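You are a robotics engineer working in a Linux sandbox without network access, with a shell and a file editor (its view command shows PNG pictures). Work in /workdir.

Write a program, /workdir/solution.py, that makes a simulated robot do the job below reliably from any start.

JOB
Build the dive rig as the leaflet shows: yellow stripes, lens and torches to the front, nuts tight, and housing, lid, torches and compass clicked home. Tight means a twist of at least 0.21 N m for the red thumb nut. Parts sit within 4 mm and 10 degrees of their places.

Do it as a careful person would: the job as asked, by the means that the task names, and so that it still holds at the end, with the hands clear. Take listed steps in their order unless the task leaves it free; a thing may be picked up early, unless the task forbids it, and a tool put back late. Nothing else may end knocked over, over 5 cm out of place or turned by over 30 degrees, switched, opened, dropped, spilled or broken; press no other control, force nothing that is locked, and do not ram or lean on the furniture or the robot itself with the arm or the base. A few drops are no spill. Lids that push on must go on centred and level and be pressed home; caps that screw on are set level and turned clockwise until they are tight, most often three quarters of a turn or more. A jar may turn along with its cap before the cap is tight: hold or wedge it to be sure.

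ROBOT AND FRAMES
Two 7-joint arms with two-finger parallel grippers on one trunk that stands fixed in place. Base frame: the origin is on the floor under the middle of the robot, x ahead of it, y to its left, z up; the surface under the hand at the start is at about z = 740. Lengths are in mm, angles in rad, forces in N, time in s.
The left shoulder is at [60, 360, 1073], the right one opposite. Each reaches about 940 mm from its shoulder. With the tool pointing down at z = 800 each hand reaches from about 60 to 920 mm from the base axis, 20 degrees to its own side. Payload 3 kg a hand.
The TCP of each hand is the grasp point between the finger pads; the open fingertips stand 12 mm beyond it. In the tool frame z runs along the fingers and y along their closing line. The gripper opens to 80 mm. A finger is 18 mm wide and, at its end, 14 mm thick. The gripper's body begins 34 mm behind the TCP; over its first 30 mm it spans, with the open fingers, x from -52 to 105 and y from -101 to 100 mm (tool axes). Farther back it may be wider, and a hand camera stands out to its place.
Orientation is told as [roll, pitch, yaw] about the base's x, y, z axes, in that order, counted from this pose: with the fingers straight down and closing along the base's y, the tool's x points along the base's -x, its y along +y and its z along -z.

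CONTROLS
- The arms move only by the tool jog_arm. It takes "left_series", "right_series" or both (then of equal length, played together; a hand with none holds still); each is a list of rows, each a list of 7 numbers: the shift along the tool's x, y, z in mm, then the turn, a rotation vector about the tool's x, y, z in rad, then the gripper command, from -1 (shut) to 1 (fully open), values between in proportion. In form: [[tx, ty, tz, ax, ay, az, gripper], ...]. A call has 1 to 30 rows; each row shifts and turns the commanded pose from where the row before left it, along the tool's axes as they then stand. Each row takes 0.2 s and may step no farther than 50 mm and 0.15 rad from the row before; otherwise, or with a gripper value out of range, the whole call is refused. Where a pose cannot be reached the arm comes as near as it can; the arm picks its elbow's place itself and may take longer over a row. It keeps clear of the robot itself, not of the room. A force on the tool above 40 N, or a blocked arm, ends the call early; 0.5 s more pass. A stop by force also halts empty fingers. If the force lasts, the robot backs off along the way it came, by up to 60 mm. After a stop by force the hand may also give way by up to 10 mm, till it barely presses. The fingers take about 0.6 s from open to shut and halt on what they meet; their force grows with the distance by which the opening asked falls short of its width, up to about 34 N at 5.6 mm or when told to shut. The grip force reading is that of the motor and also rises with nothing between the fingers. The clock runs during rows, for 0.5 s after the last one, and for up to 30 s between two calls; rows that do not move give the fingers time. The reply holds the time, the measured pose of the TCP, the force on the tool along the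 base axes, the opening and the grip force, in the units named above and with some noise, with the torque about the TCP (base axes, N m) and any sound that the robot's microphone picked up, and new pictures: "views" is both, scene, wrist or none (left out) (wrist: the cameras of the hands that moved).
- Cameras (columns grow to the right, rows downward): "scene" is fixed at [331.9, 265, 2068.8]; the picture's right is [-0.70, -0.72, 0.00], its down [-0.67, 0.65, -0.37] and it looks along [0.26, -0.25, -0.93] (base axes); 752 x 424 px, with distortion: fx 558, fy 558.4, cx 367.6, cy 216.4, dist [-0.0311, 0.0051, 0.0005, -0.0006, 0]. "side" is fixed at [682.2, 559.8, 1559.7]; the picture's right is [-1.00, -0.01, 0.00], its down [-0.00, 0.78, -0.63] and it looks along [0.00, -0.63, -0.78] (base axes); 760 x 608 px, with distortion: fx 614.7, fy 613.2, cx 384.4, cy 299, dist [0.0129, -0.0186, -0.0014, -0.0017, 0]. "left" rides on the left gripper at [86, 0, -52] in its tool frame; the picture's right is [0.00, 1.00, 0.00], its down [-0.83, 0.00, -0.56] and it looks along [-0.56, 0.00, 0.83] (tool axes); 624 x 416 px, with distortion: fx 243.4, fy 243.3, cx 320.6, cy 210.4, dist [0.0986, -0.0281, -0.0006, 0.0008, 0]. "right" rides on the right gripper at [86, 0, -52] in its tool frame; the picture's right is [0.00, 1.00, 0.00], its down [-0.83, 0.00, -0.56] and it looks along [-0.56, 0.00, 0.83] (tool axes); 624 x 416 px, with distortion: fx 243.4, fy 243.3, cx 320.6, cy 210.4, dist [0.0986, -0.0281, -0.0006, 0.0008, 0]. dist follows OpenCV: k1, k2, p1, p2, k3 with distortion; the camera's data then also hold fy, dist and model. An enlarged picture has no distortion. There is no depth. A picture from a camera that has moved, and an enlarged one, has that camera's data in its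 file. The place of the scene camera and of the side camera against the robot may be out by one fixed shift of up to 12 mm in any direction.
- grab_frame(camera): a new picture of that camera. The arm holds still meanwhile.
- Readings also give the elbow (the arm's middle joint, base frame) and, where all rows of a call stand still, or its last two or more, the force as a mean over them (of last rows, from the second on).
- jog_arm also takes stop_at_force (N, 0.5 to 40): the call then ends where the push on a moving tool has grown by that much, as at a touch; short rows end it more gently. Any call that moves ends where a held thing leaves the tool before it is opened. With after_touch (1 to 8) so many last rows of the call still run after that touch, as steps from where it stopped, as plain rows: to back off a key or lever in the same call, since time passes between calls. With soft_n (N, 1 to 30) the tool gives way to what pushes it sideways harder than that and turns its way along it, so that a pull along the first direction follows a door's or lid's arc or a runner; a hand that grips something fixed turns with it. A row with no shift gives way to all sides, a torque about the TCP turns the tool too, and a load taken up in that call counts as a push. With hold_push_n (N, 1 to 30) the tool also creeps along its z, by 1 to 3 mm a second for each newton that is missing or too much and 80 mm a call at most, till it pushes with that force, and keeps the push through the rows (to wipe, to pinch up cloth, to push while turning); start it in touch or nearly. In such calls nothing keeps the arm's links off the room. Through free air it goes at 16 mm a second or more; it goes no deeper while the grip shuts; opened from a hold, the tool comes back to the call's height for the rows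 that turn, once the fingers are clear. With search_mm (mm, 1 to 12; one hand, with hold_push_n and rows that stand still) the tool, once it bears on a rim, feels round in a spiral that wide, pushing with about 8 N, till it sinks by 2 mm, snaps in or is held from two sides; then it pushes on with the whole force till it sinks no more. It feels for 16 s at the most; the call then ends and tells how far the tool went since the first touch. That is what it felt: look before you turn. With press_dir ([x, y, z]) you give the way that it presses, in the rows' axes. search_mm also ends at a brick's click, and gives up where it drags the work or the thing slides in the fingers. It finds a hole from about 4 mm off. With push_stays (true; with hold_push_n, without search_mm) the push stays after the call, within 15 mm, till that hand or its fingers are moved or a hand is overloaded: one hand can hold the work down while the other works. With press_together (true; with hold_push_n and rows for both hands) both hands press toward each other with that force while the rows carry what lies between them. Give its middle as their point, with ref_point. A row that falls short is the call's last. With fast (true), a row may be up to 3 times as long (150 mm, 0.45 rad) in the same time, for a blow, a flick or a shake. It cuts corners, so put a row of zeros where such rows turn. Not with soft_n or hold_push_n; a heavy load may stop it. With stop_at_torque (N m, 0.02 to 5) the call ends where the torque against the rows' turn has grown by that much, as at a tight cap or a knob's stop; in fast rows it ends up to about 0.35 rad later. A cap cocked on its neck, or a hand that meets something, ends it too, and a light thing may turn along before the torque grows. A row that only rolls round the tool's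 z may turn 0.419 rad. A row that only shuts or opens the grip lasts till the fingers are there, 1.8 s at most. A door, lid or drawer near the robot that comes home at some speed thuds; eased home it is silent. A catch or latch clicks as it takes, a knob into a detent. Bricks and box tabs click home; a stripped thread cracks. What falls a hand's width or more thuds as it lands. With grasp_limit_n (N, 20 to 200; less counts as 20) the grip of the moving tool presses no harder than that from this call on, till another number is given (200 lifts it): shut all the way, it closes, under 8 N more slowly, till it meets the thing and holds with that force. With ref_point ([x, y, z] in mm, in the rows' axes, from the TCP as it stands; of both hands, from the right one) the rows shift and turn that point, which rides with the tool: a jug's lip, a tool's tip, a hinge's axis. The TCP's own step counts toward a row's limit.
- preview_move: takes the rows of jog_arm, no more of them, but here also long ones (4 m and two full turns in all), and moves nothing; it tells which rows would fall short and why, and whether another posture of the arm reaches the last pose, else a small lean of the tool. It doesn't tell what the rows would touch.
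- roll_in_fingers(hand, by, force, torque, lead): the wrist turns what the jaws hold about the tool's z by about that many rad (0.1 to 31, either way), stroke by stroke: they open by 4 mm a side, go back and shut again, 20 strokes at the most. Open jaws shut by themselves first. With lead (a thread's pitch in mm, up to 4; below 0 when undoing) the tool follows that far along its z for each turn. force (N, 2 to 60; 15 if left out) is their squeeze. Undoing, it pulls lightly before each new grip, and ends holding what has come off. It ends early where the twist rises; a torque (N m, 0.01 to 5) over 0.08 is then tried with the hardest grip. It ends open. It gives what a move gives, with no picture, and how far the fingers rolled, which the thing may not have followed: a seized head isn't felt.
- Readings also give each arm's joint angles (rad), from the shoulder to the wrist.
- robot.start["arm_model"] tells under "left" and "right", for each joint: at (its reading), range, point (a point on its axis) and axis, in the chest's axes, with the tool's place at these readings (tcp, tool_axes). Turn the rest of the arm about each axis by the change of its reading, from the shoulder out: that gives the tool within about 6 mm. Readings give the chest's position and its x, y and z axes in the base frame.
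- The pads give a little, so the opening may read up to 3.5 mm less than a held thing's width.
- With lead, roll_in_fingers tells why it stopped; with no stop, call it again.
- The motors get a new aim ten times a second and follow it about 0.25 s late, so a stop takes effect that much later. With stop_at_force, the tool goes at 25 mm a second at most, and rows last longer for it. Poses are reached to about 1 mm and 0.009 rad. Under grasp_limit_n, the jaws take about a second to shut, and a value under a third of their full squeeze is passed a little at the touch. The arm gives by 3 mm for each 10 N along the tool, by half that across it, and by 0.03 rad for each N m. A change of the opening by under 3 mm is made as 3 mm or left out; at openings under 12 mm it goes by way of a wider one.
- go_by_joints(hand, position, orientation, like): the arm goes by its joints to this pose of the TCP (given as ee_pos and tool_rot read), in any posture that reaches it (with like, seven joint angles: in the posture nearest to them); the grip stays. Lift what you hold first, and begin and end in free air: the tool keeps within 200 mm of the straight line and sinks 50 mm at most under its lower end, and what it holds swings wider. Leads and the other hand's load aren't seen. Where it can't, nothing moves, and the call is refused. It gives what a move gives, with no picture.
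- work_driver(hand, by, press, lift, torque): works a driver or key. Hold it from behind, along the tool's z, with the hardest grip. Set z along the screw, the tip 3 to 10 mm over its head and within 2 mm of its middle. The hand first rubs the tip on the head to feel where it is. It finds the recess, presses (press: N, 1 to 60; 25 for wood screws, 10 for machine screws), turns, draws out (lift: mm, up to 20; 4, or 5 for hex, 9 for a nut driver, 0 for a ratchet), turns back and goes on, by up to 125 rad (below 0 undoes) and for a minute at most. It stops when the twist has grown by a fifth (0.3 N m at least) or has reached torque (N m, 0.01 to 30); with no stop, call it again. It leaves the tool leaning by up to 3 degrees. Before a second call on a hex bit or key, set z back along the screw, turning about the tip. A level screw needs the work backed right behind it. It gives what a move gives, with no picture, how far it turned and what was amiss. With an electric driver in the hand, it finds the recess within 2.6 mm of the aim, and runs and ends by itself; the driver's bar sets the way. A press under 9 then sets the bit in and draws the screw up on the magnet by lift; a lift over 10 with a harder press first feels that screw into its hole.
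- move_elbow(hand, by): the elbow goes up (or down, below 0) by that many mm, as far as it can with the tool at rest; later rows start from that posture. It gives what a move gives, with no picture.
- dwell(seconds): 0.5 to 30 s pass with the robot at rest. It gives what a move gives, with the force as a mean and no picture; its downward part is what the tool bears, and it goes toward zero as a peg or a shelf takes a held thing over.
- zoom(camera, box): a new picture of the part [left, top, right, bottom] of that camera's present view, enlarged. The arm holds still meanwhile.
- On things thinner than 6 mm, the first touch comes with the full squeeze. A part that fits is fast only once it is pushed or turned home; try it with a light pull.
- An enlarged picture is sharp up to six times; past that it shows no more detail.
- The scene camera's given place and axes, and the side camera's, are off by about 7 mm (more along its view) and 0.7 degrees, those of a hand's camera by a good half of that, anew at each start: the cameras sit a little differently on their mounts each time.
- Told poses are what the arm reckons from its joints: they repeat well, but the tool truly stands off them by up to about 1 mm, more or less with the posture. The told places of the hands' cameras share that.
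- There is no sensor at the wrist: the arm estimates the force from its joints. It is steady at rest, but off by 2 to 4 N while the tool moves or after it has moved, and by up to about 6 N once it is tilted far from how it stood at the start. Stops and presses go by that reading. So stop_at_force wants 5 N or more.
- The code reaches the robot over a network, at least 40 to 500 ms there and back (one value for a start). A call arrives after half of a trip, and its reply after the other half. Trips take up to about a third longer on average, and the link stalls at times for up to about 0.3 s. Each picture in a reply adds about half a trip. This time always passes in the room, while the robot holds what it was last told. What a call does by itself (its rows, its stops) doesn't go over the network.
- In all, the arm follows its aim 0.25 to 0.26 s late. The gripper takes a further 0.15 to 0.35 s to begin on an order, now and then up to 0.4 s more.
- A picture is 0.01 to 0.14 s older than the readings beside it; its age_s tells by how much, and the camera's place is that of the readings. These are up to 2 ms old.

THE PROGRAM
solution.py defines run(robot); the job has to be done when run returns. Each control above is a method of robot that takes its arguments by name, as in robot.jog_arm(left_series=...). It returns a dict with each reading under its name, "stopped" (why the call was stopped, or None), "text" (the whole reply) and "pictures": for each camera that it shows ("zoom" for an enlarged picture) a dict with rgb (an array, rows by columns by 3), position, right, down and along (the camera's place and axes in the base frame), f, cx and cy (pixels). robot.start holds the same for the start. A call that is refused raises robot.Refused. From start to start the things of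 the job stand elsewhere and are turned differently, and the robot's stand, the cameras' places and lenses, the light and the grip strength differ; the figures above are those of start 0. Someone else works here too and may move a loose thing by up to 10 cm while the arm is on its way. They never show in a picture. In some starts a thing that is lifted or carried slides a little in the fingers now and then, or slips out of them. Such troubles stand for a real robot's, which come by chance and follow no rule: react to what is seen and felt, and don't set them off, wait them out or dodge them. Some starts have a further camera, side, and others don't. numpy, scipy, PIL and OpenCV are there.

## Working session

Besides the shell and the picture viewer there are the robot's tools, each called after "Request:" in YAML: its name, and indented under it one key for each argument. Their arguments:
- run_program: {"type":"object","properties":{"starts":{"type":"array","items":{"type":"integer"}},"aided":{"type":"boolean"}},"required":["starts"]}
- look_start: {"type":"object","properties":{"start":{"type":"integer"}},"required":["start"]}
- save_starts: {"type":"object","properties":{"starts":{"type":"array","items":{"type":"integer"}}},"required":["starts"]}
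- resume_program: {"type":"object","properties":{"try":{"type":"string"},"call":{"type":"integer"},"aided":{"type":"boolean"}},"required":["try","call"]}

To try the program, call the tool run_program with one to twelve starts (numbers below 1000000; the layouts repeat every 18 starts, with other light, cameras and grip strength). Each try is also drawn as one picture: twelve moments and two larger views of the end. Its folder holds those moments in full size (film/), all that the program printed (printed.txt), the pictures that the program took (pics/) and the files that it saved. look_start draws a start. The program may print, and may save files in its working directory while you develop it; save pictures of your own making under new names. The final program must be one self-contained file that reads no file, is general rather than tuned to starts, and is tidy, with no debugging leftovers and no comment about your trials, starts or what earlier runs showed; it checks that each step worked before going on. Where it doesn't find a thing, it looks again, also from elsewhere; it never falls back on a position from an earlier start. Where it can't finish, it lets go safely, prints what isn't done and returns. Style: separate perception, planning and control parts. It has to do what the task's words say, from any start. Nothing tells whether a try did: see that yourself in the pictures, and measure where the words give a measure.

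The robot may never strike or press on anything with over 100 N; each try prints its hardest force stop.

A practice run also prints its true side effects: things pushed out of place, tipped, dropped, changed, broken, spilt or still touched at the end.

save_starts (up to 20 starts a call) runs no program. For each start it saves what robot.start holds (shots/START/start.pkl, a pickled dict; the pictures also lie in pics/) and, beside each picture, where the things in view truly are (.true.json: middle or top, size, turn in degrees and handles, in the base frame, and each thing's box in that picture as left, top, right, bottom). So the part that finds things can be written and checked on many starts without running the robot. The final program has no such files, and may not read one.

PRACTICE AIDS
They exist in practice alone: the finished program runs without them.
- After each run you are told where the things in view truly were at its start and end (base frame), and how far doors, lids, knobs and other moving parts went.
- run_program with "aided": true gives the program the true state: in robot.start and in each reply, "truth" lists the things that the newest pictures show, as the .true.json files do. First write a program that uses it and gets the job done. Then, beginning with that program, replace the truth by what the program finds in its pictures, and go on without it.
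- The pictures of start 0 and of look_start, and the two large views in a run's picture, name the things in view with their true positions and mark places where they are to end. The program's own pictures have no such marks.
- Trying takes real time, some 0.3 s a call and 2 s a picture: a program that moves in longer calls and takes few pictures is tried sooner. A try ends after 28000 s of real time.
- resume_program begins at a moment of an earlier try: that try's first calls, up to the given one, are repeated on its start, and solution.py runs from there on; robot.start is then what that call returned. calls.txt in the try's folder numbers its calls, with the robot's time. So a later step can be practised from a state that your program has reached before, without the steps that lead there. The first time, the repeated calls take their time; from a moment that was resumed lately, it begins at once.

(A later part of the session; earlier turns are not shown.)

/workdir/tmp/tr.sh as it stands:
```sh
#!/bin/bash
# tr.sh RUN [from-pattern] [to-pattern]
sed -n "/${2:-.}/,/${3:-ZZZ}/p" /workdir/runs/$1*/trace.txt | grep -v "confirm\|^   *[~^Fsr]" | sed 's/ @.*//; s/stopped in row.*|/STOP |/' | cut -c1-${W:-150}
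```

```bash
cd /workdir; cat src/40_reach.py src/50_arm.py
```

```text
# ----------------------------------------------------------------------------
# Planning: what an arm reaches, and what the hand would touch
# ----------------------------------------------------------------------------

class Linkage:
    """An arm's joints, for telling which tool poses it reaches with the elbow up."""

    def __init__(self, model, chest):
        self.rest = np.array(model["at"])
        self.low, self.high = np.array(model["range"]).T
        self.points = apply(chest, model["point"])
        self.axes = unit(np.array(model["axis"]) @ chest[:3, :3].T)
        self.tcp = apply(chest, model["tcp"])
        self.tool_axes = np.array(model["tool_axes"]) @ chest[:3, :3].T
        self.side = np.sign(self.points[0, 1])

    def _chain(self, angles):
        """The tool's place and axes, and each joint's axis and point, for many postures."""
        R, shift, axes, points = np.tile(np.eye(3), (len(angles), 1, 1)), 0.0, [], []
        for k, turn in enumerate((angles - self.rest).T):
            axes.append(R @ self.axes[k])
            points.append(R @ self.points[k] + shift)
            R = R @ Rotation.from_rotvec(turn[:, None] * self.axes[k]).as_matrix()
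            shift = points[-1] - R @ self.points[k]
        return R @ self.tcp + shift, R @ self.tool_axes.T, np.stack(axes, 1), np.stack(points, 1)

    def postures(self, tools):
        """Joint angles for each tool pose, and by how many mm they miss it."""
        angles = np.tile(self.rest * [1, 1, 0, 1, 0, 1, 1], (len(tools), 1))
        freedom = np.array([1, 1, 0.15, 1, 1, 1, 0])
        for _ in range(22):
            tcp, R, axes, points = self._chain(angles)
            miss = np.c_[tools[:, :3, 3] - tcp, 200 * (tools[:, :3, 2] - R[:, :, 2])]
            J = np.concatenate([np.cross(axes, tcp[:, None] - points),
                                200 * np.cross(axes, R[:, None, :, 2])], axis=2) * freedom[:, None]
            step = np.linalg.solve(J @ J.swapaxes(1, 2) + 100 * np.eye(7), J @ miss[..., None])[..., 0]
            angles = angles + freedom * step / np.maximum(np.abs(step).max(axis=1, keepdims=True) / 0.3, 1)
        roll = np.arctan2((tools[:, :3, 0] * R[:, :, 1]).sum(axis=1), (tools[:, :3, 0] * R[:, :, 0]).sum(axis=1))
        middle = (self.low[6] + self.high[6]) / 2
        angles[:, 6] = middle + wrap(angles[:, 6] + np.sign(self.axes[6] @ self.tool_axes[2]) * roll - middle)
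        return angles, norm(miss, axis=1)

    def elbow(self, tool):
        return self._chain(self.postures(tool[None])[0])[3][0, 3]

    def strain(self, tools, wall):
        """A cost for each tool pose: 0 where it is easy, infinite where it is out of reach."""
        angles, miss = self.postures(tools)
        margin = np.minimum(angles - self.low, self.high - angles).min(axis=1)
        room = np.minimum(self._chain(angles)[3][:, 2:, 1].min(axis=1) - 80,
                          (tools[:, 1] @ hand_corners().T).min(axis=1)) - wall
        across = -self.side * tools[:, 1, 3]
        cost = (2 * ramp(angles[:, 3], 1.1, 0.65) + 2 * ramp(margin, 0.5, 0.15) + ramp(across, -100, 200)
                + 2 * ramp(room, 70, 20))
        return np.where((miss < 1) & (angles[:, 3] > 0.65) & (margin > 0.15) & (across < 200) & (room > 20),
                        cost, np.inf)

    def turn_to(self, start, angles, goal):
        """The change of yaw from one tool pose to another that keeps the wrist in its range."""
        bearing = [np.arctan2(*(T[:2, 3] - self.points[0, :2])[::-1]) for T in (start, goal)]
        wrist = self.postures(goal[None])[0][0, 6] - angles[6]
        likely = bearing[1] - bearing[0] + np.sign(self.axes[6, 2]) * wrist
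        return likely + wrap(bearings(goal)[3] - bearings(start)[3] - likely)


def tool_at(x, y, z, yaw=0.0, pitch=0.0, roll=0.0):
    return pose(x, y, z, yaw, pitch, roll) @ TOOL_DOWN


def tilt(tools):
    """How far tools lean from pointing straight down."""
    return np.arccos(np.clip(-tools[..., 2, 2], -1, 1))


def bearings(tool):
    """A tool's place, its yaw if it were put upright, and the turns about x and y that lean it."""
    swing = unit(np.cross(-UP, tool[:3, 2])) * tilt(tool)
    return np.r_[tool[:3, 3], heading(twist(np.r_[0, 0, 0, -swing]) @ tool @ TOOL_DOWN), swing[:2]]


def from_bearings(numbers):
    return nudged(tool_at(*numbers[:4]), np.r_[0, 0, 0, numbers[4:], 0])


class Relief:
    """The height of what stands on the table, on a grid of millimetres.

    Each layer has a wider margin round things than the one before. The hand
    comes and goes straight up and down, so it is clear where it is above them.
    """
    CORNER, SIZE = np.array([150, -850]), np.array([1000, 1700])
    CLUTTER = 85.0

    def __init__(self, scene, but=(), closest=1.5):
        margins = (closest, 3, 6, 12)
        top = np.zeros(self.SIZE, np.float32)
        for shape, T in scene.bodies(but) + [f.body for f in scene.fixtures]:
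            points = apply(T, shape.skin)
            points = points[points[:, 2] > TABLE + TRAY_FLOOR + 0.5]
            np.maximum.at(top, self.cells(points), points[:, 2])
        top = cv2.morphologyEx(top, cv2.MORPH_CLOSE, np.ones((5, 5), np.uint8))
        self.layers = []
        for before, margin in zip((0,) + margins, margins):
            width = 2 * (int(margin + 0.5) - int(before + 0.5)) + 1
            top = cv2.dilate(top, cv2.getStructuringElement(cv2.MORPH_ELLIPSE, (width, width)))
            self.layers.append(top + margin / 2)
        self.floor = np.full(self.SIZE, TABLE, np.float32)
        sides = []
        for tray in scene.fixtures[:2]:
            rim = apply(tray.pose, np.c_[outline(tray.kind.shape.high[:2], 0, 1)[0], np.zeros(8)])
            cv2.fillConvexPoly(self.floor, np.int32(self.cells(rim))[::-1].T.copy(), TABLE + TRAY_FLOOR)
            sides.extend(self.cells(rim)[1])
        for beyond in (np.s_[:, :min(sides) - 15], np.s_[:, max(sides) + 15:]):
            for layer in self.layers[2:]:
                layer[beyond] = np.maximum(layer[beyond], TABLE + self.CLUTTER)

    def cells(self, points):
        return tuple(np.clip(np.rint(points[:, :2] - self.CORNER).astype(int), 0, self.SIZE - 1).T)

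    def lack(self, points, over_floor):
        """For each layer, how far these points would have to rise to be clear."""
        cells = self.cells(points)
        floor = (self.floor[cells] + over_floor - points[:, 2]).max()
        return np.array([max((layer[cells] - points[:, 2]).max(), floor) for layer in self.layers])

    def hand_lack(self, tool, opening):
        """The lack of the fingers and that of the rest of the hand."""
        return np.array([self.lack(apply(tool, finger_points(opening)), 1.0),
                         self.lack(apply(tool, hand_points()), 6.0)])

    @staticmethod
    def crowding(lack):
        """The cost of the margins that the hand does not keep."""
        weights = np.array([[np.inf, 2.0, 0.8, 0.3], [np.inf, 4.0, 1.5, 0.6]])
        return float(weights[lack > 1e-3].sum())

    def cruise(self, way, opening, load):
        """The least heights of the TCP at which hand and load pass over things along a way."""
        points = np.concatenate([finger_points(opening)[::3], hand_points()[::2], load])
        return np.array([T[2, 3] + self.lack(apply(T, points), 15.0)[-1] for T in way]) + 12


# ----------------------------------------------------------------------------
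# Control: one arm
# ----------------------------------------------------------------------------

class Trouble(Exception):
    """Something did not go as planned."""


class Link:
    """The robot and its newest readings."""

    def __init__(self, robot):
        self.robot, self.reading = robot, robot.start
        self.clicks = 0

    def call(self, control, **arguments):
        try:
            reply = getattr(self.robot, control)(**arguments)
        except self.robot.Refused as refusal:
            raise Trouble(f"{control} was refused: {refusal}") from None
        if "left_ee_pos" in reply:
            self.reading = reply
        self.clicks += any(line.startswith("heard") and ("snap" in line or "click" in line)
                           for line in reply["text"].splitlines())
        return reply


def eased(length, stride, ramp_rows=3):
    """Shares of a way, row by row, that start and end gently with no row over the stride."""
    for count in range(1, 1000):
        steps = np.minimum(np.minimum(np.arange(count) + 1, count - np.arange(count)), ramp_rows)
        if steps.sum() * stride / ramp_rows >= length:
            return np.cumsum(steps) / steps.sum()


class Arm:
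    """An arm with its gripper and its camera."""
    SHUT = 0.0
    FINGER_BOX = [135, 235, 505, 415]

    def __init__(self, link, side):
        self.link, self.side = link, side
        start = link.reading
        chest = pose(*start["chest position"])
        chest[:3, :3] = np.transpose(start["chest axes"])
        self.linkage = Linkage(start["arm_model"][side], chest)
        self.asked = float(WIDEST)
        self.mount, self.grey = CAMERA_MOUNT, None
        self.load = self.in_hand = self.held_width = None

    def read(self, name):
        return np.array(self.link.reading[f"{self.side}_{name}"])

    @property
    def tool(self):
        return tool_at(*self.read("ee_pos"), *self.read("tool_rot")[::-1])

    @property
    def width(self):
        return float(self.read("width"))

    @property
    def push(self):
        """The upward force on the tool."""
        return float(self.read("ft_force")[2])

    @property
    def holds(self):
        """Whether the fingers still have something between them."""
        return self.width > max(self.held_width - 6, 1.0)

    def jog(self, steps, **options):
        """Play these shifts and turns, a row each. Tells why the arm stopped, if it did."""
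        rows = [[*np.round(step, 5).tolist(), self.asked / 40 - 1] for step in steps]
        stopped = None
        while rows and not stopped:
            count = 30 if len(rows) <= 30 or len(rows) > 33 else 26
            stopped = self.link.call("jog_arm", **{f"{self.side}_series": rows[:count]}, **options)["stopped"]
            rows = rows[count:]
        self.carry_along()
        return stopped

    def follow(self, way, rest=1, **options):
        """Lead the tool through these poses."""
        moves = [inv(A) @ B for A, B in zip([self.tool] + way, way)] + [np.eye(4)] * rest
        return self.jog([np.r_[D[:3, 3], turn_between(np.eye(4), D)] for D in moves], **options)

    def roll(self, angle, stride=0.41, **options):
        """Turn the tool about its own axis; seen from above, a positive angle is clockwise."""
        turns = np.diff(np.r_[0, eased(abs(angle), stride, 2)]) * angle
        return self.jog([[0, 0, 0, 0, 0, turn] for turn in turns], **options)

    def carry_along(self):
        if self.load:
            self.load.pose = self.tool @ self.in_hand

    def line(self, goal, start=None, stride=40.0):
        start = self.tool if start is None else start
        length = max(gap_between(start, goal), stride * norm(turn_between(start, goal)) / 0.1)
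        return [blend(start, goal, share) for share in eased(length, stride)]

    def sweep(self, start, goal, stride):
        """A straight way, as a function of its share, on which the wrist turns within its range."""
        a, b = bearings(start), bearings(goal)
        b[3] = a[3] + self.linkage.turn_to(start, self.read("joint angles"), goal)
        length = max(norm(b[:3] - a[:3]), (abs(b[3] - a[3]) + norm(b[4:] - a[4:])) * stride / 0.135)
        return (lambda share: from_bearings(a + share * (b - a))), length

    def go(self, way):
        """Move through free air."""
        def arrived():
            return gap_between(self.tool, way[-1]) < 4 and norm(turn_between(self.tool, way[-1])) < 0.04

        stopped = self.follow(way)
        if not stopped and not arrived() and gap_between(self.tool, way[-1]) < 20:
            stopped = self.follow(self.line(way[-1]))
        if stopped or not arrived():
            raise Trouble(f"the {self.side} arm did not get through ({stopped})")

    def lift_elbow(self):
        """Bring the elbow back over the arm if it has crept to one side."""
        off = self.linkage.elbow(self.tool) - self.read("elbow")
        if norm(off) > 70 and off[2] > 4:
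            before = self.read("elbow")
            self.link.call("move_elbow", hand=self.side, by=float(off[2]))
            TRACE("elbow", before, off.round(), self.read("elbow"))

    def feel(self, goal, force=9.0, slow=0.0):
        """Move straight till a touch, slowly over the last bit. Tells whether it touched."""
        start, length = self.tool, gap_between(self.tool, goal)
        brisk = max(1 - slow / max(length, 0.1), 0.0)
        count = int(max(brisk * length / 8, norm(turn_between(start, goal)) / 0.03)) + 1
        shares = np.r_[np.linspace(0, brisk, count + 1)[1:] if brisk else [],
                       np.linspace(brisk, 1, int(min(slow, length) / 1.2) + 2)[1:] if slow else []]
        return bool(self.follow([blend(start, goal, share) for share in shares], stop_at_force=force))

    def feel_round(self, force=12.0, reach=3.0):
        """From a touch on a rim, feel round in a spiral for the opening and push down into it."""
        self.follow([], rest=2, hold_push_n=force, search_mm=reach, press_dir=(-self.tool[2, :3]).round(4).tolist())

    def press(self, force, free):
        """Push down with this force over the free reading, then ease off."""
        self.feel(raised(self.tool, -0.55 * force), float(np.clip(force - self.push + free, 5, 40)), slow=20)
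        TRACE("pressed", self.read("ft_force"), self.link.clicks)
        for _ in range(3):
            if self.push - free > 6:
                self.follow([raised(self.tool, 0.4 * (self.push - free))], rest=2)

    def set_fingers(self, opening):
        self.asked = float(np.clip(opening, self.SHUT, WIDEST))
        self.follow([], rest=2)

    def view(self, picture):
        view = View(picture, self.tool @ self.mount, self.grey)
        view.blockers = [(finger_shape(round(self.width)), self.tool)]
        return view

    def wide_view(self):
        return self.view(self.link.call("grab_frame", camera=self.side)["pictures"][self.side])

    def zoomed_view(self, box):
        return self.view(self.link.call("zoom", camera=self.side, box=box)["pictures"]["zoom"])

    def view_of(self, points):
        """An enlarged view that takes in these points."""
        local = apply(inv(self.tool @ self.mount), points)
        uv = np.clip(local[:, :2] / np.maximum(local[:, 2:], 20) * 243 + [312, 208], 0, [624, 416])
        size = np.clip((np.ptp(uv, axis=0) / [3, 2]).max() * 1.1 + 15, 60, 208) * np.array([3, 2])
        corner = np.clip((uv.min(axis=0) + uv.max(axis=0) - size) / 2, 0, [624, 416] - size)
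        return self.zoomed_view(np.r_[corner, corner + size].astype(int).tolist())

    def calibrate(self):
        """Learn how the camera sits and how it shows the table. Tells whether that worked."""
        shots = []
        for opening in (60, 20):
            self.set_fingers(opening)
            picture = self.link.call("zoom", camera=self.side, box=self.FINGER_BOX)["pictures"]["zoom"]
            shots.append((View(picture), (opening + self.width) / 2))
        self.set_fingers(WIDEST)
        self.grey = np.median(self.wide_view().rgb[20:110, 200:420], axis=(0, 1))
        mount = camera_mount(shots)
        self.mount = self.mount if mount is None else mount
        return mount is not None
```

View /workdir/runs/021_start1/film.png

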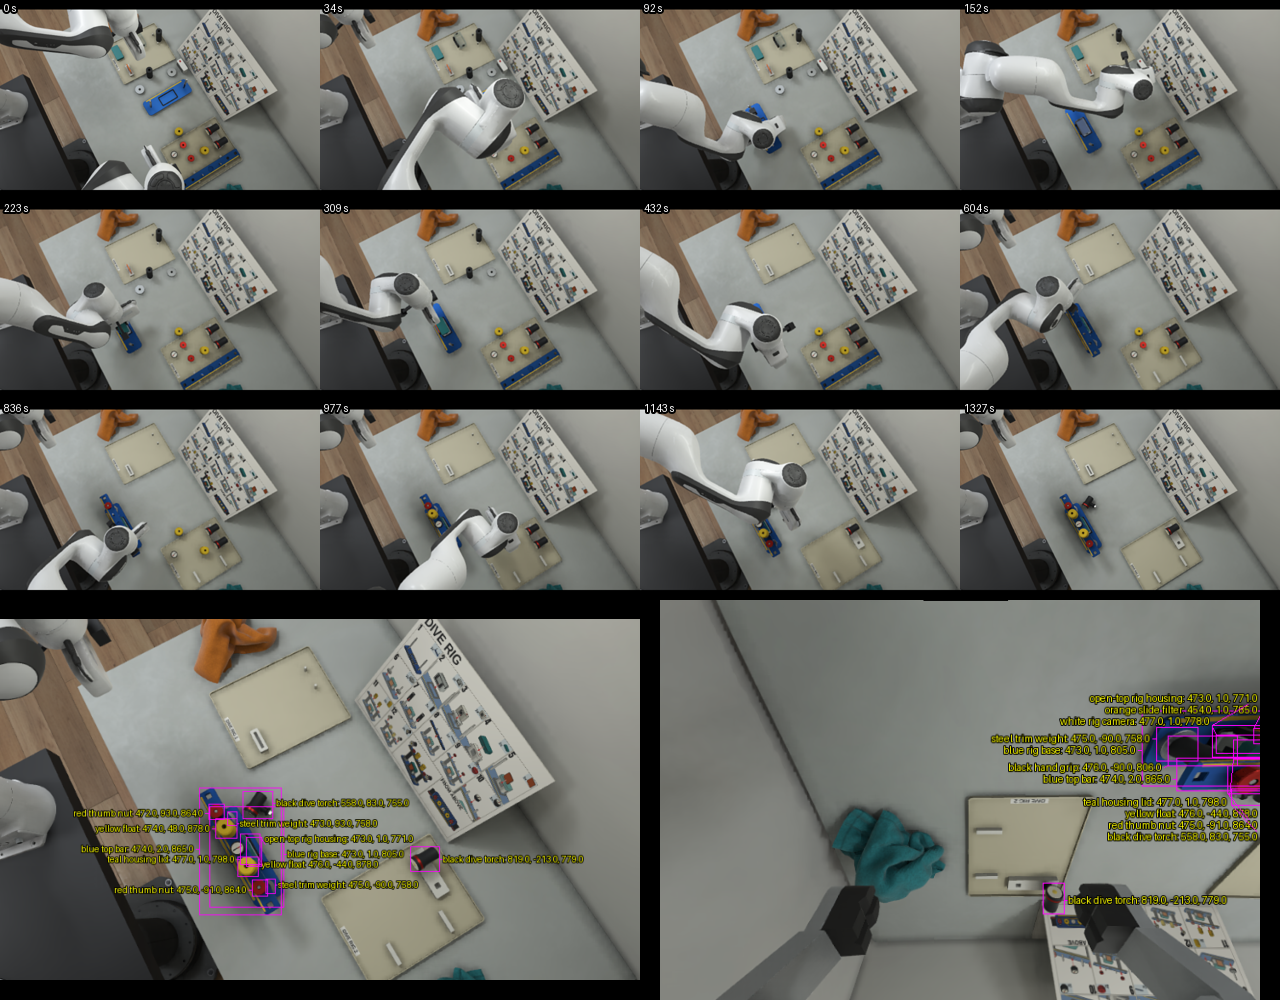

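```bash
cd /workdir; W=200 bash tmp/tr.sh 021_start1 | grep -v suspect | tail -n +8 | head -60
```

```text
[34] TROUBLE the right arm did not get through (None)
[34] ===== T34 t=1121.2 cpu 32
[43] fallen torch #91 e0.31 c0.88 n1666 in1.0 x=-2.58,-2.1,1.54,0.065,-0.062,0.22
[53] fallen torch #103 e0.40 c0.93 n1637 in1.0 x=-4.33,-3.98,0.6,0.001,-0.01,0.27
[63]    ! jog_arm 1208.70  | right hand out of reach, approached as far as the arm can: row 14 (row 14: the arm is stretched; short by 15.0 mm and 0.017 rad)
[64]    ! jog_arm 1209.80  | right hand out of reach, approached as far as the arm can: row 1 (row 1: the arm is stretched; short by 7.0 mm and 0.0 rad)
[64] TROUBLE the right arm did not get through (None)
[64] ===== T64 t=1209.8 cpu 61
[73] fallen torch #158 e0.33 c0.91 n1632 in1.0 x=-3.74,-3.48,0.93,-0.005,0.05,0.25
[83] fallen torch #177 e0.43 c0.81 n1583 in1.0 x=3.34,-2.77,-2.51,-0.14,0.038,-0.17
[93]    ! jog_arm 1296.00  | right hand out of reach, approached as far as the arm can: row 14 (row 14: the arm is stretched; short by 15.0 mm and 0.017 rad)
[94]    ! jog_arm 1297.00  | right hand out of reach, approached as far as the arm can: row 1 (row 1: the arm is stretched; short by 7.0 mm and 0.0 rad)
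[94] TROUBLE the right arm did not get through (None)
[94] ===== T94 t=1297.0 cpu 89
[103] fallen torch #236 e0.47 c0.90 n1651 in1.0 x=-5.85,-4.02,2.3,0.086,0.003,0.32
[103] TROUBLE there is no way to take the torch
[103] ===== T103 t=1316.9 cpu 98
[103] TROUBLE there is no way to take the torch
[103] ===== T103 t=1316.9 cpu 98
[103] TROUBLE there is no way to take the torch
[103] ===== T103 t=1316.9 cpu 98
[103] TROUBLE there is no way to take the torch
[103] ===== T103 t=1316.9 cpu 99
[103] TROUBLE there is no way to take the torch
[103] ===== T103 t=1316.9 cpu 99
GAVE UP there is no way to take the torch
```

```bash
cd /workdir; cat src/32z_tumble.py src/33_scene.py
```

```text
class Tumbler:
    """Tries many poses of a thing, with any side up, against some pictures."""
    SIDES = Rotation.from_euler("xy", pi / 2 * np.array([[0, 0], [1, 0], [2, 0], [3, 0], [0, 1], [0, 3]]))

    def __init__(self, kind, views, others):
        shape, self.kind, self.views = kind.shape, kind, views
        self.rng, self.centre = np.random.default_rng(0), shape.surface.mean(axis=0)
        colours, counts = np.unique(shape.colour, return_counts=True)
        chosen = np.concatenate([self.some(shape.colour == c, 20 + 160 * n // counts.sum())
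                                 for c, n in zip(colours, counts)])
        self.points, self.normals = shape.surface[chosen] - self.centre, shape.normal[chosen]
        self.colour = shape.colour[chosen]
        self.groups = (self.colour[:, None] == colours).astype(float)
        self.say = np.where(np.isin(colours, (CLEAR, STEEL)), 0.3, 1) * counts ** 0.3
        creases = self.some(shape.crease, 140)
        self.edge, self.sides = shape.edge[creases] - self.centre, (shape.left[creases], shape.right[creases])
        self.maps = [self.unexplained(view, colours, others) for view in views]

    def some(self, mask, most):
        return self.rng.permutation(np.flatnonzero(mask))[:most]

    @staticmethod
    def unexplained(view, colours, others):
        """The picture's colours, made neutral where known things show the same or may hide them."""
        out, known = view.colours.copy(), view.covered(others, margin=0)
        for colour in colours:
            layer = out[..., colour]
            layer[known] = np.maximum(layer[known], 0.3)
            layer[view.covered(others, colour)] = 0.4
        return out

    def scores(self, turns, middles):
        """How well colours and edges agree with each of these poses."""
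        R, match, shown, edges = turns.as_matrix(), 0.0, 1e-9, 0.0
        for view, colours in zip(self.views, self.maps):
            C = inv(view.pose)
            toward = unit(np.einsum("nij,ni->nj", R, view.pose[:3, 3] - middles))

            def pixels(points):
                return view.pixels(points @ (C[:3, :3] @ R).swapaxes(1, 2) + apply(C, middles)[:, None])

            uv, seen = pixels(self.points), np.maximum(toward @ self.normals.T, 0)
            found = np.where(view.inside(uv, 0), view.lookup(colours, uv, self.colour), 0.3)
            match, shown = match + (seen * found) @ self.groups, shown + seen @ self.groups
            seen = np.maximum(*(toward @ side.T for side in self.sides)) > 0
            edges = edges + (seen * view.lookup(view.edginess, pixels(self.edge))).sum(axis=1) / seen.sum(axis=1)
        say = self.say * np.minimum(shown / self.groups.sum(axis=0) / len(self.views) * 6, 1)
        return (match / shown * say).sum(axis=1) / say.sum(axis=1) * (0.5 + 0.5 * edges / len(self.views))

    def throws(self, pixel, colour, top, count):
        """Random ways to lie, lower than top, that show a colour round a pixel of the first picture."""
        rng, view = self.rng, self.views[0]
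        side, yaw = rng.integers(6, size=count), rng.uniform(0, 2 * pi, count)
        wobble = rng.normal(0, 0.25, (count, 3)) * rng.random((count, 1)) ** 2
        turns = Rotation.from_rotvec(yaw[:, None] * UP) * Rotation.from_rotvec(wobble) * self.SIDES[side]
        R = turns.as_matrix()
        height = TABLE - (R[:, 2] @ self.edge.T).min(axis=1) + (top - TABLE) * rng.random(count) ** 2
        toward = unit(view.pose[:3, 3] - view.on_plane(pixel[None], TABLE)[0]) @ R
        seen = (np.maximum(toward @ self.normals.T, 0) + 1e-3) * (self.colour == colour)
        patch = np.einsum("nij,nj->ni", R, seen @ self.points / seen.sum(axis=1, keepdims=True))
        middles = view.on_plane(np.tile(pixel, (count, 1)), height + patch[:, 2]) - patch
        middles[:, :2] += rng.normal(0, self.kind.shape.radius / 4, (count, 2)) * rng.random((count, 1))
        return turns, middles, 2 * side + (yaw > pi)

    def best_poses(self, pixel, colour, top):
        """The best pose for each side that may be up and each half turn, as (score, pose), best first."""
        turns, middles, niche = self.throws(pixel, colour, top, 3000)
        scores, shape = self.scores(turns, middles), self.kind.shape
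        best = np.array([np.argsort(-scores * (niche == k))[:4] for k in range(12)])
        for step in np.geomspace(shape.radius / 3, 1.0, 8 + int(shape.radius / 8)):
            parents = np.tile(best, 16).ravel()
            noise = self.rng.normal(0, step, (12, 64, 6)) * self.rng.random((12, 64, 6)) ** 2
            noise[:, :4] = 0
            noise = noise.reshape(-1, 6)
            turns = turns[parents] * Rotation.from_rotvec(noise[:, 3:] / shape.levers)
            middles = middles[parents] + turns.apply(noise[:, :3])
            lowest = (turns.as_matrix()[:, 2] @ self.edge.T).min(axis=1)
            middles[:, 2] = np.clip(middles[:, 2] + lowest, TABLE, top) - lowest
            scores = self.scores(turns, middles)
            best = np.argsort(-scores.reshape(12, 64), axis=1)[:, :4] + 64 * np.arange(12)[:, None]
        return [(scores[k], twist(np.r_[middles[k], turns[int(k)].as_rotvec()]) @ pose(*-self.centre))
                for k in sorted(best[:, 0], key=lambda k: -scores[k])]




# ----------------------------------------------------------------------------
# Perception: the scene
# ----------------------------------------------------------------------------


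@dataclass(eq=False)
class Thing:
    kind: Kind
    pose: np.ndarray
    mounted: bool = False
    failed: list = field(default_factory=list)

    @property
    def body(self):
        return self.kind.shape, self.pose

    @property
    def middle(self):
        return apply(self.pose, self.kind.shape.middle)


@dataclass(eq=False)
class Suspect:
    """Something unaccounted for that shows a colour round a pixel and rests lower than top."""
    view: View
    pixel: np.ndarray
    colour: int
    top: float
    middle: np.ndarray = None


class Scene:
    """What is known of the things on the table, and where the lost ones were last."""

    def __init__(self):
        self.fixtures, self.things, self.lost = [], [], []

    def named(self, name, mounted=False):
        return [t for t in self.things if t.kind.name == name and t.mounted == mounted]

    def missing(self, kind):
        return kind.count - sum(t.kind is kind for t in self.things)

    def lose(self, thing):
        if thing in self.things:
            self.things.remove(thing)
            self.lost.append(thing)

    def bodies(self, but=()):
        return [t.body for t in self.things if t not in but]

    @property
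    def bench(self):
        """The place, in front of the trays, at which the rig is built facing the robot."""
        return pose(self.fixtures[0].pose[0, 3] - 250, 0, TABLE, -pi / 2)

    @property
    def table(self):
        """The least and the greatest x and y of the table top. A wall stands along the least y."""
        middle = (self.fixtures[0].pose[:2, 3] + self.fixtures[1].pose[:2, 3]) / 2
        return middle + [-425, -685], middle + [370, 615]

    def floor(self, point):
        for tray in self.fixtures[:2]:
            if (np.abs(apply(inv(tray.pose), point)[:2]) < tray.kind.shape.high[:2]).all():
                return TABLE + TRAY_FLOOR
        return TABLE

    def on_table(self, point):
        """Whether a point is on the table in front of the leaflet."""
        sheet, (low, high) = self.fixtures[2], self.table
        x, y, _ = apply(inv(sheet.pose), point)
        return y < (-8 if abs(x) < sheet.kind.shape.high[0] else 120) and all(low - 20 < point[:2]) and point[1] < high[1]

    def find_fixtures(self, views):
        """Find the two trays, which face the robot, and the leaflet behind them."""
        trays = []
        for kind, side in ((KINDS["first tray"], 1), (KINDS["second tray"], -1)):
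            template = TrayTemplate(kind.shape)
            found = [(*template.best_place(view, pixels, TABLE, (-pi / 2 - 0.1, -pi / 2 + 0.1)), view)
                     for view in views for pixels in patches(view, BEIGE, view.covered([]), 3000)
                     if side * view.on_plane(pixels, TABLE)[:, 1].mean() > 0]
            (x, y, yaw), score, view = max(found, key=lambda f: f[1], default=((0, 0, 0), 0, None))
            if score < 0.35:
                return False
            result = fit_pose([view], [(kind.shape, pose(x, y, TABLE, yaw))], [1, 1, 0, 0, 0, 0.006])
            TRACE(kind.name, score, result)
            trays.append(Thing(kind, result.pose))
        x, y, _ = (trays[0].pose[:3, 3] + trays[1].pose[:3, 3]) / 2
        sheet = Thing(KINDS["leaflet"], pose(x + 180, y - 54, TABLE, -pi / 2))
        result = fit_pose(views, [sheet.body], [5, 3, 0, 0, 0, 0.01])
        TRACE("leaflet", result)
        if result.edges > 0.5:
            sheet.pose = result.pose
        self.fixtures = trays + [sheet]
        return True

    def guesses(self, view, kind, taken):
        """Poses at which a thing of this kind may stand, going by one picture."""
        if kind.key == STEEL:
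            for x, y, _ in ring_centres(view, (22.5, 5.7), TABLE + 13.5, taken):
                yield pose(x, y, TABLE)
            return
        template = (OutlineTemplate if kind.name == "camera" else Template)(kind.shape, pose(), kind.key)
        z = TABLE + TRAY_FLOOR + kind.foot
        for pixels in patches(view, kind.key, taken, 12):
            spots = view.on_plane(pixels, z + template.anchors[:, 2].mean())
            size = norm(spots - spots.mean(axis=0), axis=1).max()
            wanted = norm(template.anchors - template.anchors.mean(axis=0), axis=1).max()
            if not 0.3 * wanted < size < 2 * wanted + 45 or not self.on_table(spots.mean(axis=0)):
                continue
            yaws = (0, 2 * pi / kind.turns if kind.turns else 0)
            (x, y, yaw), score = template.best_place(view, pixels, z, yaws)
            if score > 0.5:
                yield pose(x, y, z, yaw)
                if kind.key == BLUE:
                    yield pose(x, y, z, yaw + pi)

    def refit(self, views, kind, guess, but=(), loose=1.0):
        """The pose of a thing that rests about as guessed."""
        yaw = loose * 2.5 / kind.shape.radius if kind.turns or lean(guess) > 0.1 else 0
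        if kind.name == "bar":
            sigma = [2.5 * loose, 2.5 * loose, 4, 0.1, 0.03, yaw]
            return best_of(fit_pose(views, [(kind.shape, guess @ pose(roll=roll))], sigma, self.bodies(but))
                           for roll in (0, 0.22, -0.22))
        return fit_pose(views, [(kind.shape, guess)], [2 * loose, 2 * loose, 0.3, 0, 0, yaw], self.bodies(but),
                        frame=pose(*apply(guess, kind.shape.middle)))

    def settled(self, view, kind, guess):
        """A guess, set down on what carries it and fitted to the picture."""
        ray = apply(guess, kind.shape.middle) - view.pose[:3, 3]
        for _ in range(2):
            guess = shifted(guess, ray * (self.floor(guess[:3, 3]) + kind.foot - guess[2, 3]) / ray[2])
        return self.refit([view], kind, guess)

    def overlaps(self, kind, T):
        """Whether a thing at this pose would be where another one is known to be."""
        middle = apply(T, kind.shape.middle)
        return any(norm(apply(t.pose, t.kind.shape.surface) - middle, axis=1).min() < 10
                   or norm(t.middle - middle) < 18 for t in self.things)

    def find(self, views, kinds):
        """Add the things of these kinds that the pictures show standing upright."""
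        for kind in kinds:
            if not self.missing(kind):
                continue
            fits = [self.settled(view, kind, guess) for view in views
                    for guess in self.guesses(view, kind, view.covered(self.bodies()))]
            for result in sorted(fits, key=lambda f: -f.score * f.in_picture):
                good = (result.sure and result.in_picture > 0.5
                        and self.on_table(result.pose[:3, 3]) and not self.overlaps(kind, result.pose))
                if good and self.missing(kind):
                    TRACE("found", kind.name, result)
                    self.things.append(Thing(kind, result.pose))

    def top_along(self, view, pixel):
        """The greatest height at which a thing seen at this pixel can rest on what is known."""
        eye = view.pose[:3, 3]
        ray = unit(view.on_plane(pixel[None], TABLE)[0] - eye)
        points = np.concatenate([[[0, 0, TABLE]]] + [apply(T, shape.shell) for shape, T in self.bodies()])
        return points[norm(np.cross(points - eye, ray), axis=1) < 25, 2].max(initial=TABLE + 15) + 3

    def marks(self, view, kind):
        """Pixels, each with a colour of this kind of thing, that no known thing accounts for."""
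        if kind.key == STEEL:
            for z in TABLE + np.array([13.5, 26, 45, 66]):
                for centre in ring_centres(view, (22.5, 5.7), z, view.covered([t.body for t in self.things if t.kind is kind])):
                    yield view.project(centre), STEEL
            return
        for colour in {kind.key, BLACK} & set(kind.shape.colour) if kind.key != BLUE else [BLUE]:
            for pixels in patches(view, colour, view.covered(self.bodies(), colour, 3), 25):
                spots = view.on_plane(pixels, TABLE + 20)
                if kind.shape.radius / 15 < norm(spots - spots.mean(axis=0), axis=1).max() < 2 * kind.shape.radius + 25:
                    yield pixels.mean(axis=0), colour

    def suspects(self, view, kind):
        """What in a picture could be a thing of this kind with any side up, likeliest first."""
        tumbler, found = Tumbler(kind, [view], self.bodies()), []
        for pixel, colour in self.marks(view, kind):
            suspect = Suspect(view, pixel, colour, self.top_along(view, pixel))
            if self.on_table(view.on_plane(pixel[None], TABLE + 15)[0]):
                result = self.best_lie(tumbler, suspect, 0.5)
                TRACE("suspect", kind.name, COLOURS[colour], view.on_plane(pixel[None], TABLE + 15)[0].round(), result)
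                if result and result.score > 0.35:
                    suspect.middle = apply(result.pose, kind.shape.middle)
                    found.append((result.evidence, suspect))
        return [suspect for _, suspect in sorted(found, key=lambda pair: -pair[0])]

    def best_lie(self, tumbler, suspect, least):
        """The best fit of a thing to a suspect, with any side up, or None."""
        shape = tumbler.kind.shape
        sigma = np.r_[[max(1.5, shape.radius / 50)] * 3, 2 / shape.levers * [1, 1, tumbler.kind.turns > 0]]
        fits = [fit_pose(tumbler.views, [(shape, T)], sigma, self.bodies())
                for score, T in tumbler.best_poses(suspect.pixel, suspect.colour, suspect.top)[:6] if score > least]
        fits = [f for f in fits if apply(f.pose, shape.edge)[:, 2].min() > TABLE - 6]
        return max(fits, key=lambda result: result.evidence, default=None)

    def find_fallen(self, views, kind, suspect):
        """Add a thing if these further pictures of a suspect show one. Tells whether they do."""
        result = self.best_lie(Tumbler(kind, [suspect.view] + views, self.bodies()), suspect, 0.5)
        TRACE("fallen", kind.name, result)
        if not result or not result.sure:
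            return False
        T = result.pose
        if kind.flips and T[2, 2] < 0:
            T = T @ kind.symmetries[-1]
        if not kind.turns:
            T = T @ pose(yaw=np.arctan2(T[2, 1], T[2, 0]))
        lowest = min(apply(T, kind.shape.edge), key=lambda point: point[2])
        gap = lowest[2] - self.floor(lowest)
        thing = Thing(kind, raised(T, -gap) if -3 < gap < 1.5 else T)
        if any(t.kind is kind and norm(t.middle - thing.middle) < 10 for t in self.things):
            return False
        self.things.append(thing)
        return True

    def confirm(self, views, thing):
        """Bring a loose thing's pose up to date, or note its loss. Tells whether it was seen."""
        result = self.refit(views, thing.kind, thing.pose, but=[thing])
        if result.score < 0.5:
            result = best_of([result, self.refit(views, thing.kind, thing.pose, but=[thing], loose=3.0)])
        TRACE("confirm", thing.kind.name, result)
        if result.sure or result.holds and gap_between(result.pose, thing.pose) < 2.5:
            thing.pose = result.pose
            return True
        if result.count > 60 and result.in_picture > 0.6:
            self.lose(thing)
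        return False

    def confirm_round(self, views, thing):
        """Confirm a thing and what is next to it. Tells whether the thing was seen."""
        near = [t for t in self.things if t is not thing and not t.mounted and norm(t.middle - thing.middle) < 140]
        for tray in self.fixtures[:2]:
            if norm(tray.middle - thing.middle) < 200:
                result = fit_pose(views, [tray.body], [1, 1, 0, 0, 0, 0.006], self.bodies())
                TRACE("confirm tray", result)
                tray.pose = result.pose if result.holds else tray.pose
        seen = self.confirm(views, thing)
        for other in near:
            self.confirm(views, other)
        self.find(views, {t.kind for t in near + [thing] if t not in self.things and lean(t.pose) < 0.01})
        return seen

    def move_rig(self, motion):
        for thing in self.things:
            if thing.mounted:
                thing.pose = motion @ thing.pose

    def find_rig(self, view):
        """Find the rig after it has been moved. Tells whether that worked."""
        plate = (self.named("bar", True) or self.named("base", True))[0]
        template, z, yaw = Template(plate.kind.shape, pose(), BLUE), plate.pose[2, 3], heading(plate.pose)
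        loose = view.covered([t.body for t in self.things if not t.mounted])
        places = [template.best_place(view, pixels, z, (yaw - 0.8, yaw + 0.8)) for pixels in patches(view, BLUE, loose, 300)]
        for (x, y, yaw), _ in sorted(places, key=lambda pair: -pair[1])[:3]:
            motion = pose(x, y, z, yaw) @ inv(plate.pose)
            self.move_rig(motion)
            if self.follow_rig([view], 3):
                return True
            self.move_rig(inv(motion))
        return False

    def follow_rig(self, views, loose=1.0):
        """Bring the pose of the rig, with all that is on it, up to date."""
        plates = self.named("base", True) + self.named("bar", True)
        result = fit_pose(views, [t.body for t in plates], loose * np.array([2, 2, 1.2, 0, 0, 0.015]),
                          self.bodies(but=plates))
        TRACE("rig", result)
        if result.holds:
            self.move_rig(result.pose @ inv(plates[0].pose))
        return result.holds

    def follow_carrier(self, views, thing):
        """Take up the play that a part has in its seat on the rig."""
        result = fit_pose(views, [thing.body], [0.6, 0.6, 0.3, 0, 0, 0.6 / thing.kind.shape.radius],
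                          self.bodies(but=[thing]))
        TRACE("carrier", thing.kind.name, result)
        if result.holds:
            thing.pose = result.pose

    def follow_held(self, views, thing, tool):
        """Bring the pose of a thing in the fingers up to date; the pads keep it centred and square."""
        roll = 0.04 if thing.kind.name == "compass" else 0.008
        others = self.bodies(but=[thing])

        def attempt(loose, swing=0.0):
            sigma = [1.5 * loose, 0.3, 1.5 * loose, 0.008 * loose, 0.04 * loose, roll]
            guess = tool @ pose(pitch=swing) @ inv(tool) @ thing.pose
            return fit_pose(views, [(thing.kind.shape, guess)], sigma, others, frame=tool)

        result = attempt(1)
        if result.score < 0.58:
            result = best_of([result, attempt(3), attempt(5)])
        if not result.holds:
            result = best_of(attempt(4, swing) for swing in (-0.3, 0.3, -0.6, 0.6))
        TRACE("held", thing.kind.name, result)
        if result.holds:
            thing.pose = result.pose
        return result.holds

    def over_seat(self, views, thing, seat, entry):
        """The pose of a part that was let go over its seat, if it is seen there or above it."""
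        others = self.bodies(but=[thing])

        def attempt(height, loose):
            turn = 0.04 if thing.kind.turns else 0
            sigma = loose * np.array([1, 1, 2.5, 0.03, 0.03, turn])
            return fit_pose(views, [(thing.kind.shape, raised(seat, height))], sigma, others)

        result = attempt(0, 1)
        TRACE("seated", thing.kind.name, result)
        if not result.sure:
            result = best_of([result, *(attempt(height, 2) for height in np.arange(0, entry + 8, 8))])
            TRACE("above", thing.kind.name, result)
        return result.pose if result.holds else None
```

```bash
cd /workdir; cat src/21_parts.py src/23_kinds.py src/31_fit.py; cat tmp/v.py
```

```text
# The things of the job. Each stands on z = 0, its length along x, its front to -y.

TABLE = 740.0
TRAY_FLOOR = 4.0
POST, PIN, SOCKET = 92.0, 46.0, 134.0
FORWARD = pose(roll=pi / 2)


def both(x):
    return pose(-x), pose(x)


def tube(colour, outer, inner, height, bevel):
    return Solid(colour, [(outer - bevel, 0), (outer, bevel), (outer, height - bevel),
                          (outer - bevel, height), (inner, height), (inner, 0)], ends="loop")


def hole(radius, top, bottom, at=pose(), core=(0.0, 0.0)):
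    return Solid(ANY, [(radius + 0.8, top), (radius, top - 0.8), (radius, bottom)], core, at, "hole")


def tray(length, depth):
    return Solid(BEIGE, [(7, 0), (7, 10), (4.5, 10), (4.5, TRAY_FLOOR)], (length / 2 - 7, depth / 2 - 7))


SOLIDS = {
    "base": [
        slab(BLUE, (240, 76), (0.5, 12), 14.5, 0.6),
        slab(YELLOW, (200, 6), (11.9, 12.2), 2, at=pose(y=-33)),
        Solid(BLACK, [(5, 12), (5, 19), (4, 20), (2, 20), (0.8, 18.5), (0.8, 12)], (38, 19),
              pose(y=4), "loop"),
        *[Solid(STEEL, [(5, 12), (5, 115.5), (4, 116.5), (4, 130), (3, 131.2)], at=T) for T in both(POST)]],
    "housing": [
        Solid(CLEAR, [(5, 0), (5, 37.4), (4.4, 38), (1.5, 38), (0.6, 37.2), (0.6, 4)], (33, 14), ends="loop"),
        *[slab(BLACK, (8.8, 9.2), (10.3, 35.8), at=T @ pose(y=-23.6)) for T in both(22.5)],
        slab(BLACK, (36.2, 9.2), (10.3, 12.7), at=pose(y=-23.6)),
        *[slab(BLACK, (1, 12), (22, 37), 0.2, at=T) for T in both(37.6)]],
    "camera": [
        slab(WHITE, (64, 26), (0, 44), 5.3, 1.2),
        slab(RED, (10, 8), (43.9, 44.3), 3.4, at=pose(20)),
        slab(BLACK, (25.8, 25.8), (12.9, 13.3), 4, at=pose(z=24) @ FORWARD),
        slab(BLACK, (52, 31), (-13.2, -12.9), at=pose(z=22.5) @ FORWARD)],
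    "lid": [slab(TEAL, (76, 38), (0, 16), 5.4, 1.2), hole(0.6, 0, -12, pose(roll=pi), (33, 14))],
    "filter": [slab(ORANGE, (44, 40), (-2, 2), 4, at=pose(z=20) @ FORWARD)],
    "weight": [tube(STEEL, 23, 5.7, 12, 1)],
    "grip": [tube(BLACK, 14.8, 5.9, 84, 1.0)],
    "bar": [
        slab(BLUE, (296, 35.8), (0, 8), 5, 0.7),
        slab(YELLOW, (280, 3.6), (7.9, 8.2), 1, at=pose(y=-15.2)),
        slab(YELLOW, (280, 4.2), (17.8, 18.1), 1, at=pose(z=4) @ FORWARD),
        *[Solid(STEEL, [(4, 8), (4, 33.5), (2.5, 35)], at=T) for T in both(PIN)],
        *[hole(5.8, 8, 0, T) for T in both(POST)],
        *[hole(1, 8, 0, T, (4.7, 4.7)) for T in both(SOCKET)],
        hole(12, 8, 3)],
    "nut": [Solid(RED, [(9.6, 0), (9.6, 3), (14.9, 5), (14.9, 14.8), (13.9, 16), (4.2, 16), (4.2, 0)],
                  ends="loop")],
    "compass": [
        Solid([BLACK] * 6 + [WHITE], [(10.5, 0), (10.5, 5), (14.9, 5), (14.9, 18), (13.9, 19), (12, 19)]),
        slab(RED, (2.4, 10), (18.9, 19.2), at=pose(y=5)),
        slab(BLACK, (2.4, 10), (18.9, 19.2), at=pose(y=-5))],
    "float": [tube(YELLOW, 17.9, 4.7, 44, 3)],
    "torch": [
        Solid([BLACK] * 5 + [RED, BLACK, BLACK, BLACK, WHITE, YELLOW],
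              [(12.8, -28), (14.9, -26), (14.9, 9), (17.9, 14), (17.9, 17), (17.9, 22), (17.9, 27),
               (16.9, 28), (15, 28), (5, 28)], at=pose(z=44) @ FORWARD),
        Solid(BLACK, [(10.8, 8), (10.8, 12), (6.8, 15), (6.8, 30)]),
        slab(STEEL, (10, 10), (0, 8))],
    "first tray": [
        tray(228, 288),
        slab(WHITE, (62, 22), (4, 16), 2, at=pose(62, -87)),
        *[Solid(WHITE, [(3.5, 4), (3.5, 20), (2, 21.5)], at=pose(x, 105)) for x in (-56, 0)]],
    "second tray": [
        tray(228, 298),
        slab(WHITE, (116, 36), (4, 16), 3, at=pose(-38, 97)),
        *[slab(WHITE, (52, 10), (4, 14), at=pose(72, y)) for y in (71, -69)]],
    "leaflet": [slab(WHITE, (421, 3), (0, 297), at=pose(roll=-0.5))],
}


@dataclass(eq=False)
class Kind:
    """A kind of thing: how many there are, and what it is known by.

    turns is the number of headings at which it looks the same (0: it is round);
    foot is its height over the tray's floor where a holder carries it; a thing
    that flips looks the same upside down.
    """
    name: str
    count: int
    key: int
    turns: int = 1
    foot: float = 0.0
    flips: bool = False

    @cached_property
    def shape(self):
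        return Shape(SOLIDS[self.name], 2.0 if self.count else 4.0)

    @cached_property
    def headings(self):
        """The turns about its upright axis that leave it the same."""
        count = self.turns or 24
        return np.array([pose(yaw=2 * pi * k / count) for k in range(count)])

    @cached_property
    def symmetries(self):
        """All the turns that leave it the same."""
        flip = pose(z=self.shape.high[2], pitch=pi)
        return np.concatenate([self.headings, flip @ self.headings]) if self.flips else self.headings

    def is_at(self, T, goal, gap, angle):
        """Whether a thing at pose T is within this gap and angle of a goal."""
        return any(gap_between(T @ S, goal) < gap
                   and (norm(turn_between(T @ S, goal)) if self.turns else lean(inv(goal) @ T @ S)) < angle
                   for S in self.symmetries)


KINDS = {kind.name: kind for kind in (
    Kind("first tray", 0, BEIGE), Kind("second tray", 0, BEIGE), Kind("leaflet", 0, WHITE),
    Kind("base", 1, BLUE), Kind("bar", 1, BLUE, foot=7), Kind("float", 2, YELLOW, 0, flips=True),
    Kind("nut", 2, RED, 0), Kind("lid", 1, TEAL, 2), Kind("filter", 1, ORANGE, 2, foot=2, flips=True),
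    Kind("torch", 2, RED, foot=4), Kind("camera", 1, RED), Kind("grip", 2, BLACK, 0, flips=True),
    Kind("compass", 1, BLACK), Kind("housing", 1, BLACK), Kind("weight", 2, STEEL, 0, flips=True))}


# ----------------------------------------------------------------------------
# Perception: fitting shapes to pictures
# ----------------------------------------------------------------------------

@dataclass
class Fit:
    """Fitted numbers, with the shares of edges and of colours that agree."""
    x: np.ndarray
    edges: float
    colours: float
    count: int
    in_picture: float
    spread: np.ndarray
    pose: np.ndarray = None

    @property
    def score(self):
        return self.edges * self.colours

    @property
    def evidence(self):
        """Of two fits that agree equally well, this favours the one that explains more."""
        return (self.score - 0.4) * self.count

    @property
    def sure(self):
        """Whether the fit is good enough to tell a thing from anything else."""
        return self.count > 20 and self.score > (0.42 if self.count > 400 else 0.5)

    @property
    def holds(self):
        """Whether the fit is good enough for a thing that is expected there."""
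        return self.edges > 0.42 and self.colours > 0.5 and self.count > 30


def best_of(fits):
    return max(fits, key=lambda result: result.score)


def coarse_step(sightings, slopes, x, sigma):
    """The best of many trial steps, from wide to narrow, for edges that move linearly."""
    rng = np.random.default_rng(0)
    chosen = [thinned(np.arange(len(s.uv)), 320 // len(sightings) + 20) for s in sightings]
    J = np.concatenate([slope[c] for slope, c in zip(slopes, chosen)]) * sigma
    strength = np.concatenate([s.strength[c] for s, c in zip(sightings, chosen)])
    reach, rows = sightings[0].reach, np.arange(len(J))
    best, scale = np.zeros((1, len(x))), 1.2
    swing = float(np.sqrt((J ** 2).sum(axis=1).mean()))
    while True:
        width = max(0.2 * scale * swing, 1.0)
        table = gaussian_filter1d(strength, width, axis=1, mode="constant") * width * 2.5
        table = np.pad(np.minimum(table, 1), ((0, 0), (1, 1)))
        trials = np.r_[best, best[rng.integers(len(best), size=2000)]
                       + scale * rng.standard_normal((2000, len(x)))]
        column = np.clip(np.rint(trials @ J.T).astype(int) + reach + 1, 0, 2 * reach + 2)
        score = table[rows, column].mean(axis=1) - 0.002 * ((trials + x / sigma) ** 2).sum(axis=1)
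        best = trials[np.argsort(-score)[:40]]
        if scale * swing < 1.5:
            return best[0] * sigma
        scale *= 0.55


def fit(layout, sigma, rounds=3, search=True):
    """The numbers at which shapes agree best with the edges in their pictures.

    layout(x) lists (view, shape, pose, blockers) as Sighting takes them; sigma
    tells how far each number may be from zero.
    """
    sigma = np.asarray(sigma, float)
    x = np.zeros(len(sigma))
    for turn in range(rounds):
        sightings = [Sighting(*entry) for entry in layout(x)]
        used = [k for k, s in enumerate(sightings) if len(s.uv) > 3]
        sightings = [sightings[k] for k in used]
        if not sightings:
            return Fit(x, 0.0, 0.0, 0, 0.0, sigma)
        probes = [layout(x + 0.01 * step) for step in np.diag(sigma)]
        slopes = [np.column_stack([s.shifts(p[k][2]) for p in probes]) / (0.01 * sigma)
                  for k, s in zip(used, sightings)]
        J = np.concatenate(slopes)
        wide = search and turn < 2
        narrow = 1.0 if turn == 0 else 0.3
        swing = np.percentile(norm(J * sigma, axis=1), 80)
        for s in sightings:
            s.scan(int(np.clip(2.5 * narrow * swing, 7, 90)) if wide else 7)
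        step = coarse_step(sightings, slopes, x * narrow, sigma * narrow) if wide else 0 * x
        for width in (2.0, 1.5, 1.2, 1.0, 1.0, 0.8, 0.8, 0.8):
            found = [s.nearest(slope @ step, width) for s, slope in zip(sightings, slopes)]
            off, weight = (np.concatenate(c) for c in zip(*found))
            H = J.T @ (J * weight[:, None]) + np.diag(4 / sigma ** 2)
            step = step + np.linalg.solve(H, J.T @ (weight * off) - 4 * (x + step) / sigma ** 2)
        x = x + step
    match, count = np.concatenate([s.colour_matches() for s in sightings]).T
    count = np.minimum(count, 15)
    return Fit(x, float(weight.mean() / 0.85), float(match @ count / max(count.sum(), 1)), len(weight),
               max(s.in_picture for s in sightings), 2 * np.sqrt(np.diag(np.linalg.inv(H))))


def fit_pose(views, bodies, sigma, others=(), frame=None, **options):
    """Refine the pose of the first of some (shape, pose) bodies that move as one.

    sigma is given for shifts along and turns about the axes of frame (if left
    out, the first body's axes at its middle). others are bodies that may hide them.
    """
    shape, guess = bodies[0]
    frame = guess @ pose(*shape.middle) if frame is None else frame
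    sigma = np.asarray(sigma, float)
    free = sigma > 0
    cameras = [inv(view.pose) for view in views]
    blockers = [[(s, C @ T) for s, T in list(others) + view.blockers] for view, C in zip(views, cameras)]

    def motion(x):
        step = np.zeros(6)
        step[free] = x
        return frame @ twist(step) @ inv(frame)

    def layout(x):
        entries = []
        for view, C, fixed in zip(views, cameras, blockers):
            moved = [(s, C @ motion(x) @ T) for s, T in bodies]
            entries += [(view, *body, fixed + moved[:k] + moved[k + 1:]) for k, body in enumerate(moved)]
        return entries

    result = fit(layout, sigma[free], **options)
    result.pose = motion(result.x) @ guess
    return result


def camera_mount(shots):
    """A hand camera's pose on its tool, from (view, opening) shots of the fingers."""
    wires = [(view, finger_wire(opening)) for view, opening in shots]
    result = fit(lambda x: [(view, wire, inv(CAMERA_MOUNT @ twist(x)), []) for view, wire in wires],
                 [3, 3, 6, 0.008, 0.008, 0.008])
    TRACE("mount", result.x.round(3), result.edges)
    return CAMERA_MOUNT @ twist(result.x) if result.edges > 0.5 else None
"""v.py RUN fits... -> m1.png ; v.py RUN c A B ; v.py RUN p calls..."""
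from dev import *
R=Run(sys.argv[1]); a=sys.argv[2:]
if a[0]=='c': R.calls(int(a[1]),int(a[2]))
elif a[0]=='p': sheet([R.view(int(n)-1).rgb[::-1,::-1,::-1] for n in a[1:]],'/workdir/tmp/m1.png',2,a[1:])
else:
    ims=[(im,k) for k in a for im in R.show(int(k))]; sheet([i for i,k in ims],'/workdir/tmp/m1.png',2,[k for i,k in ims])
```

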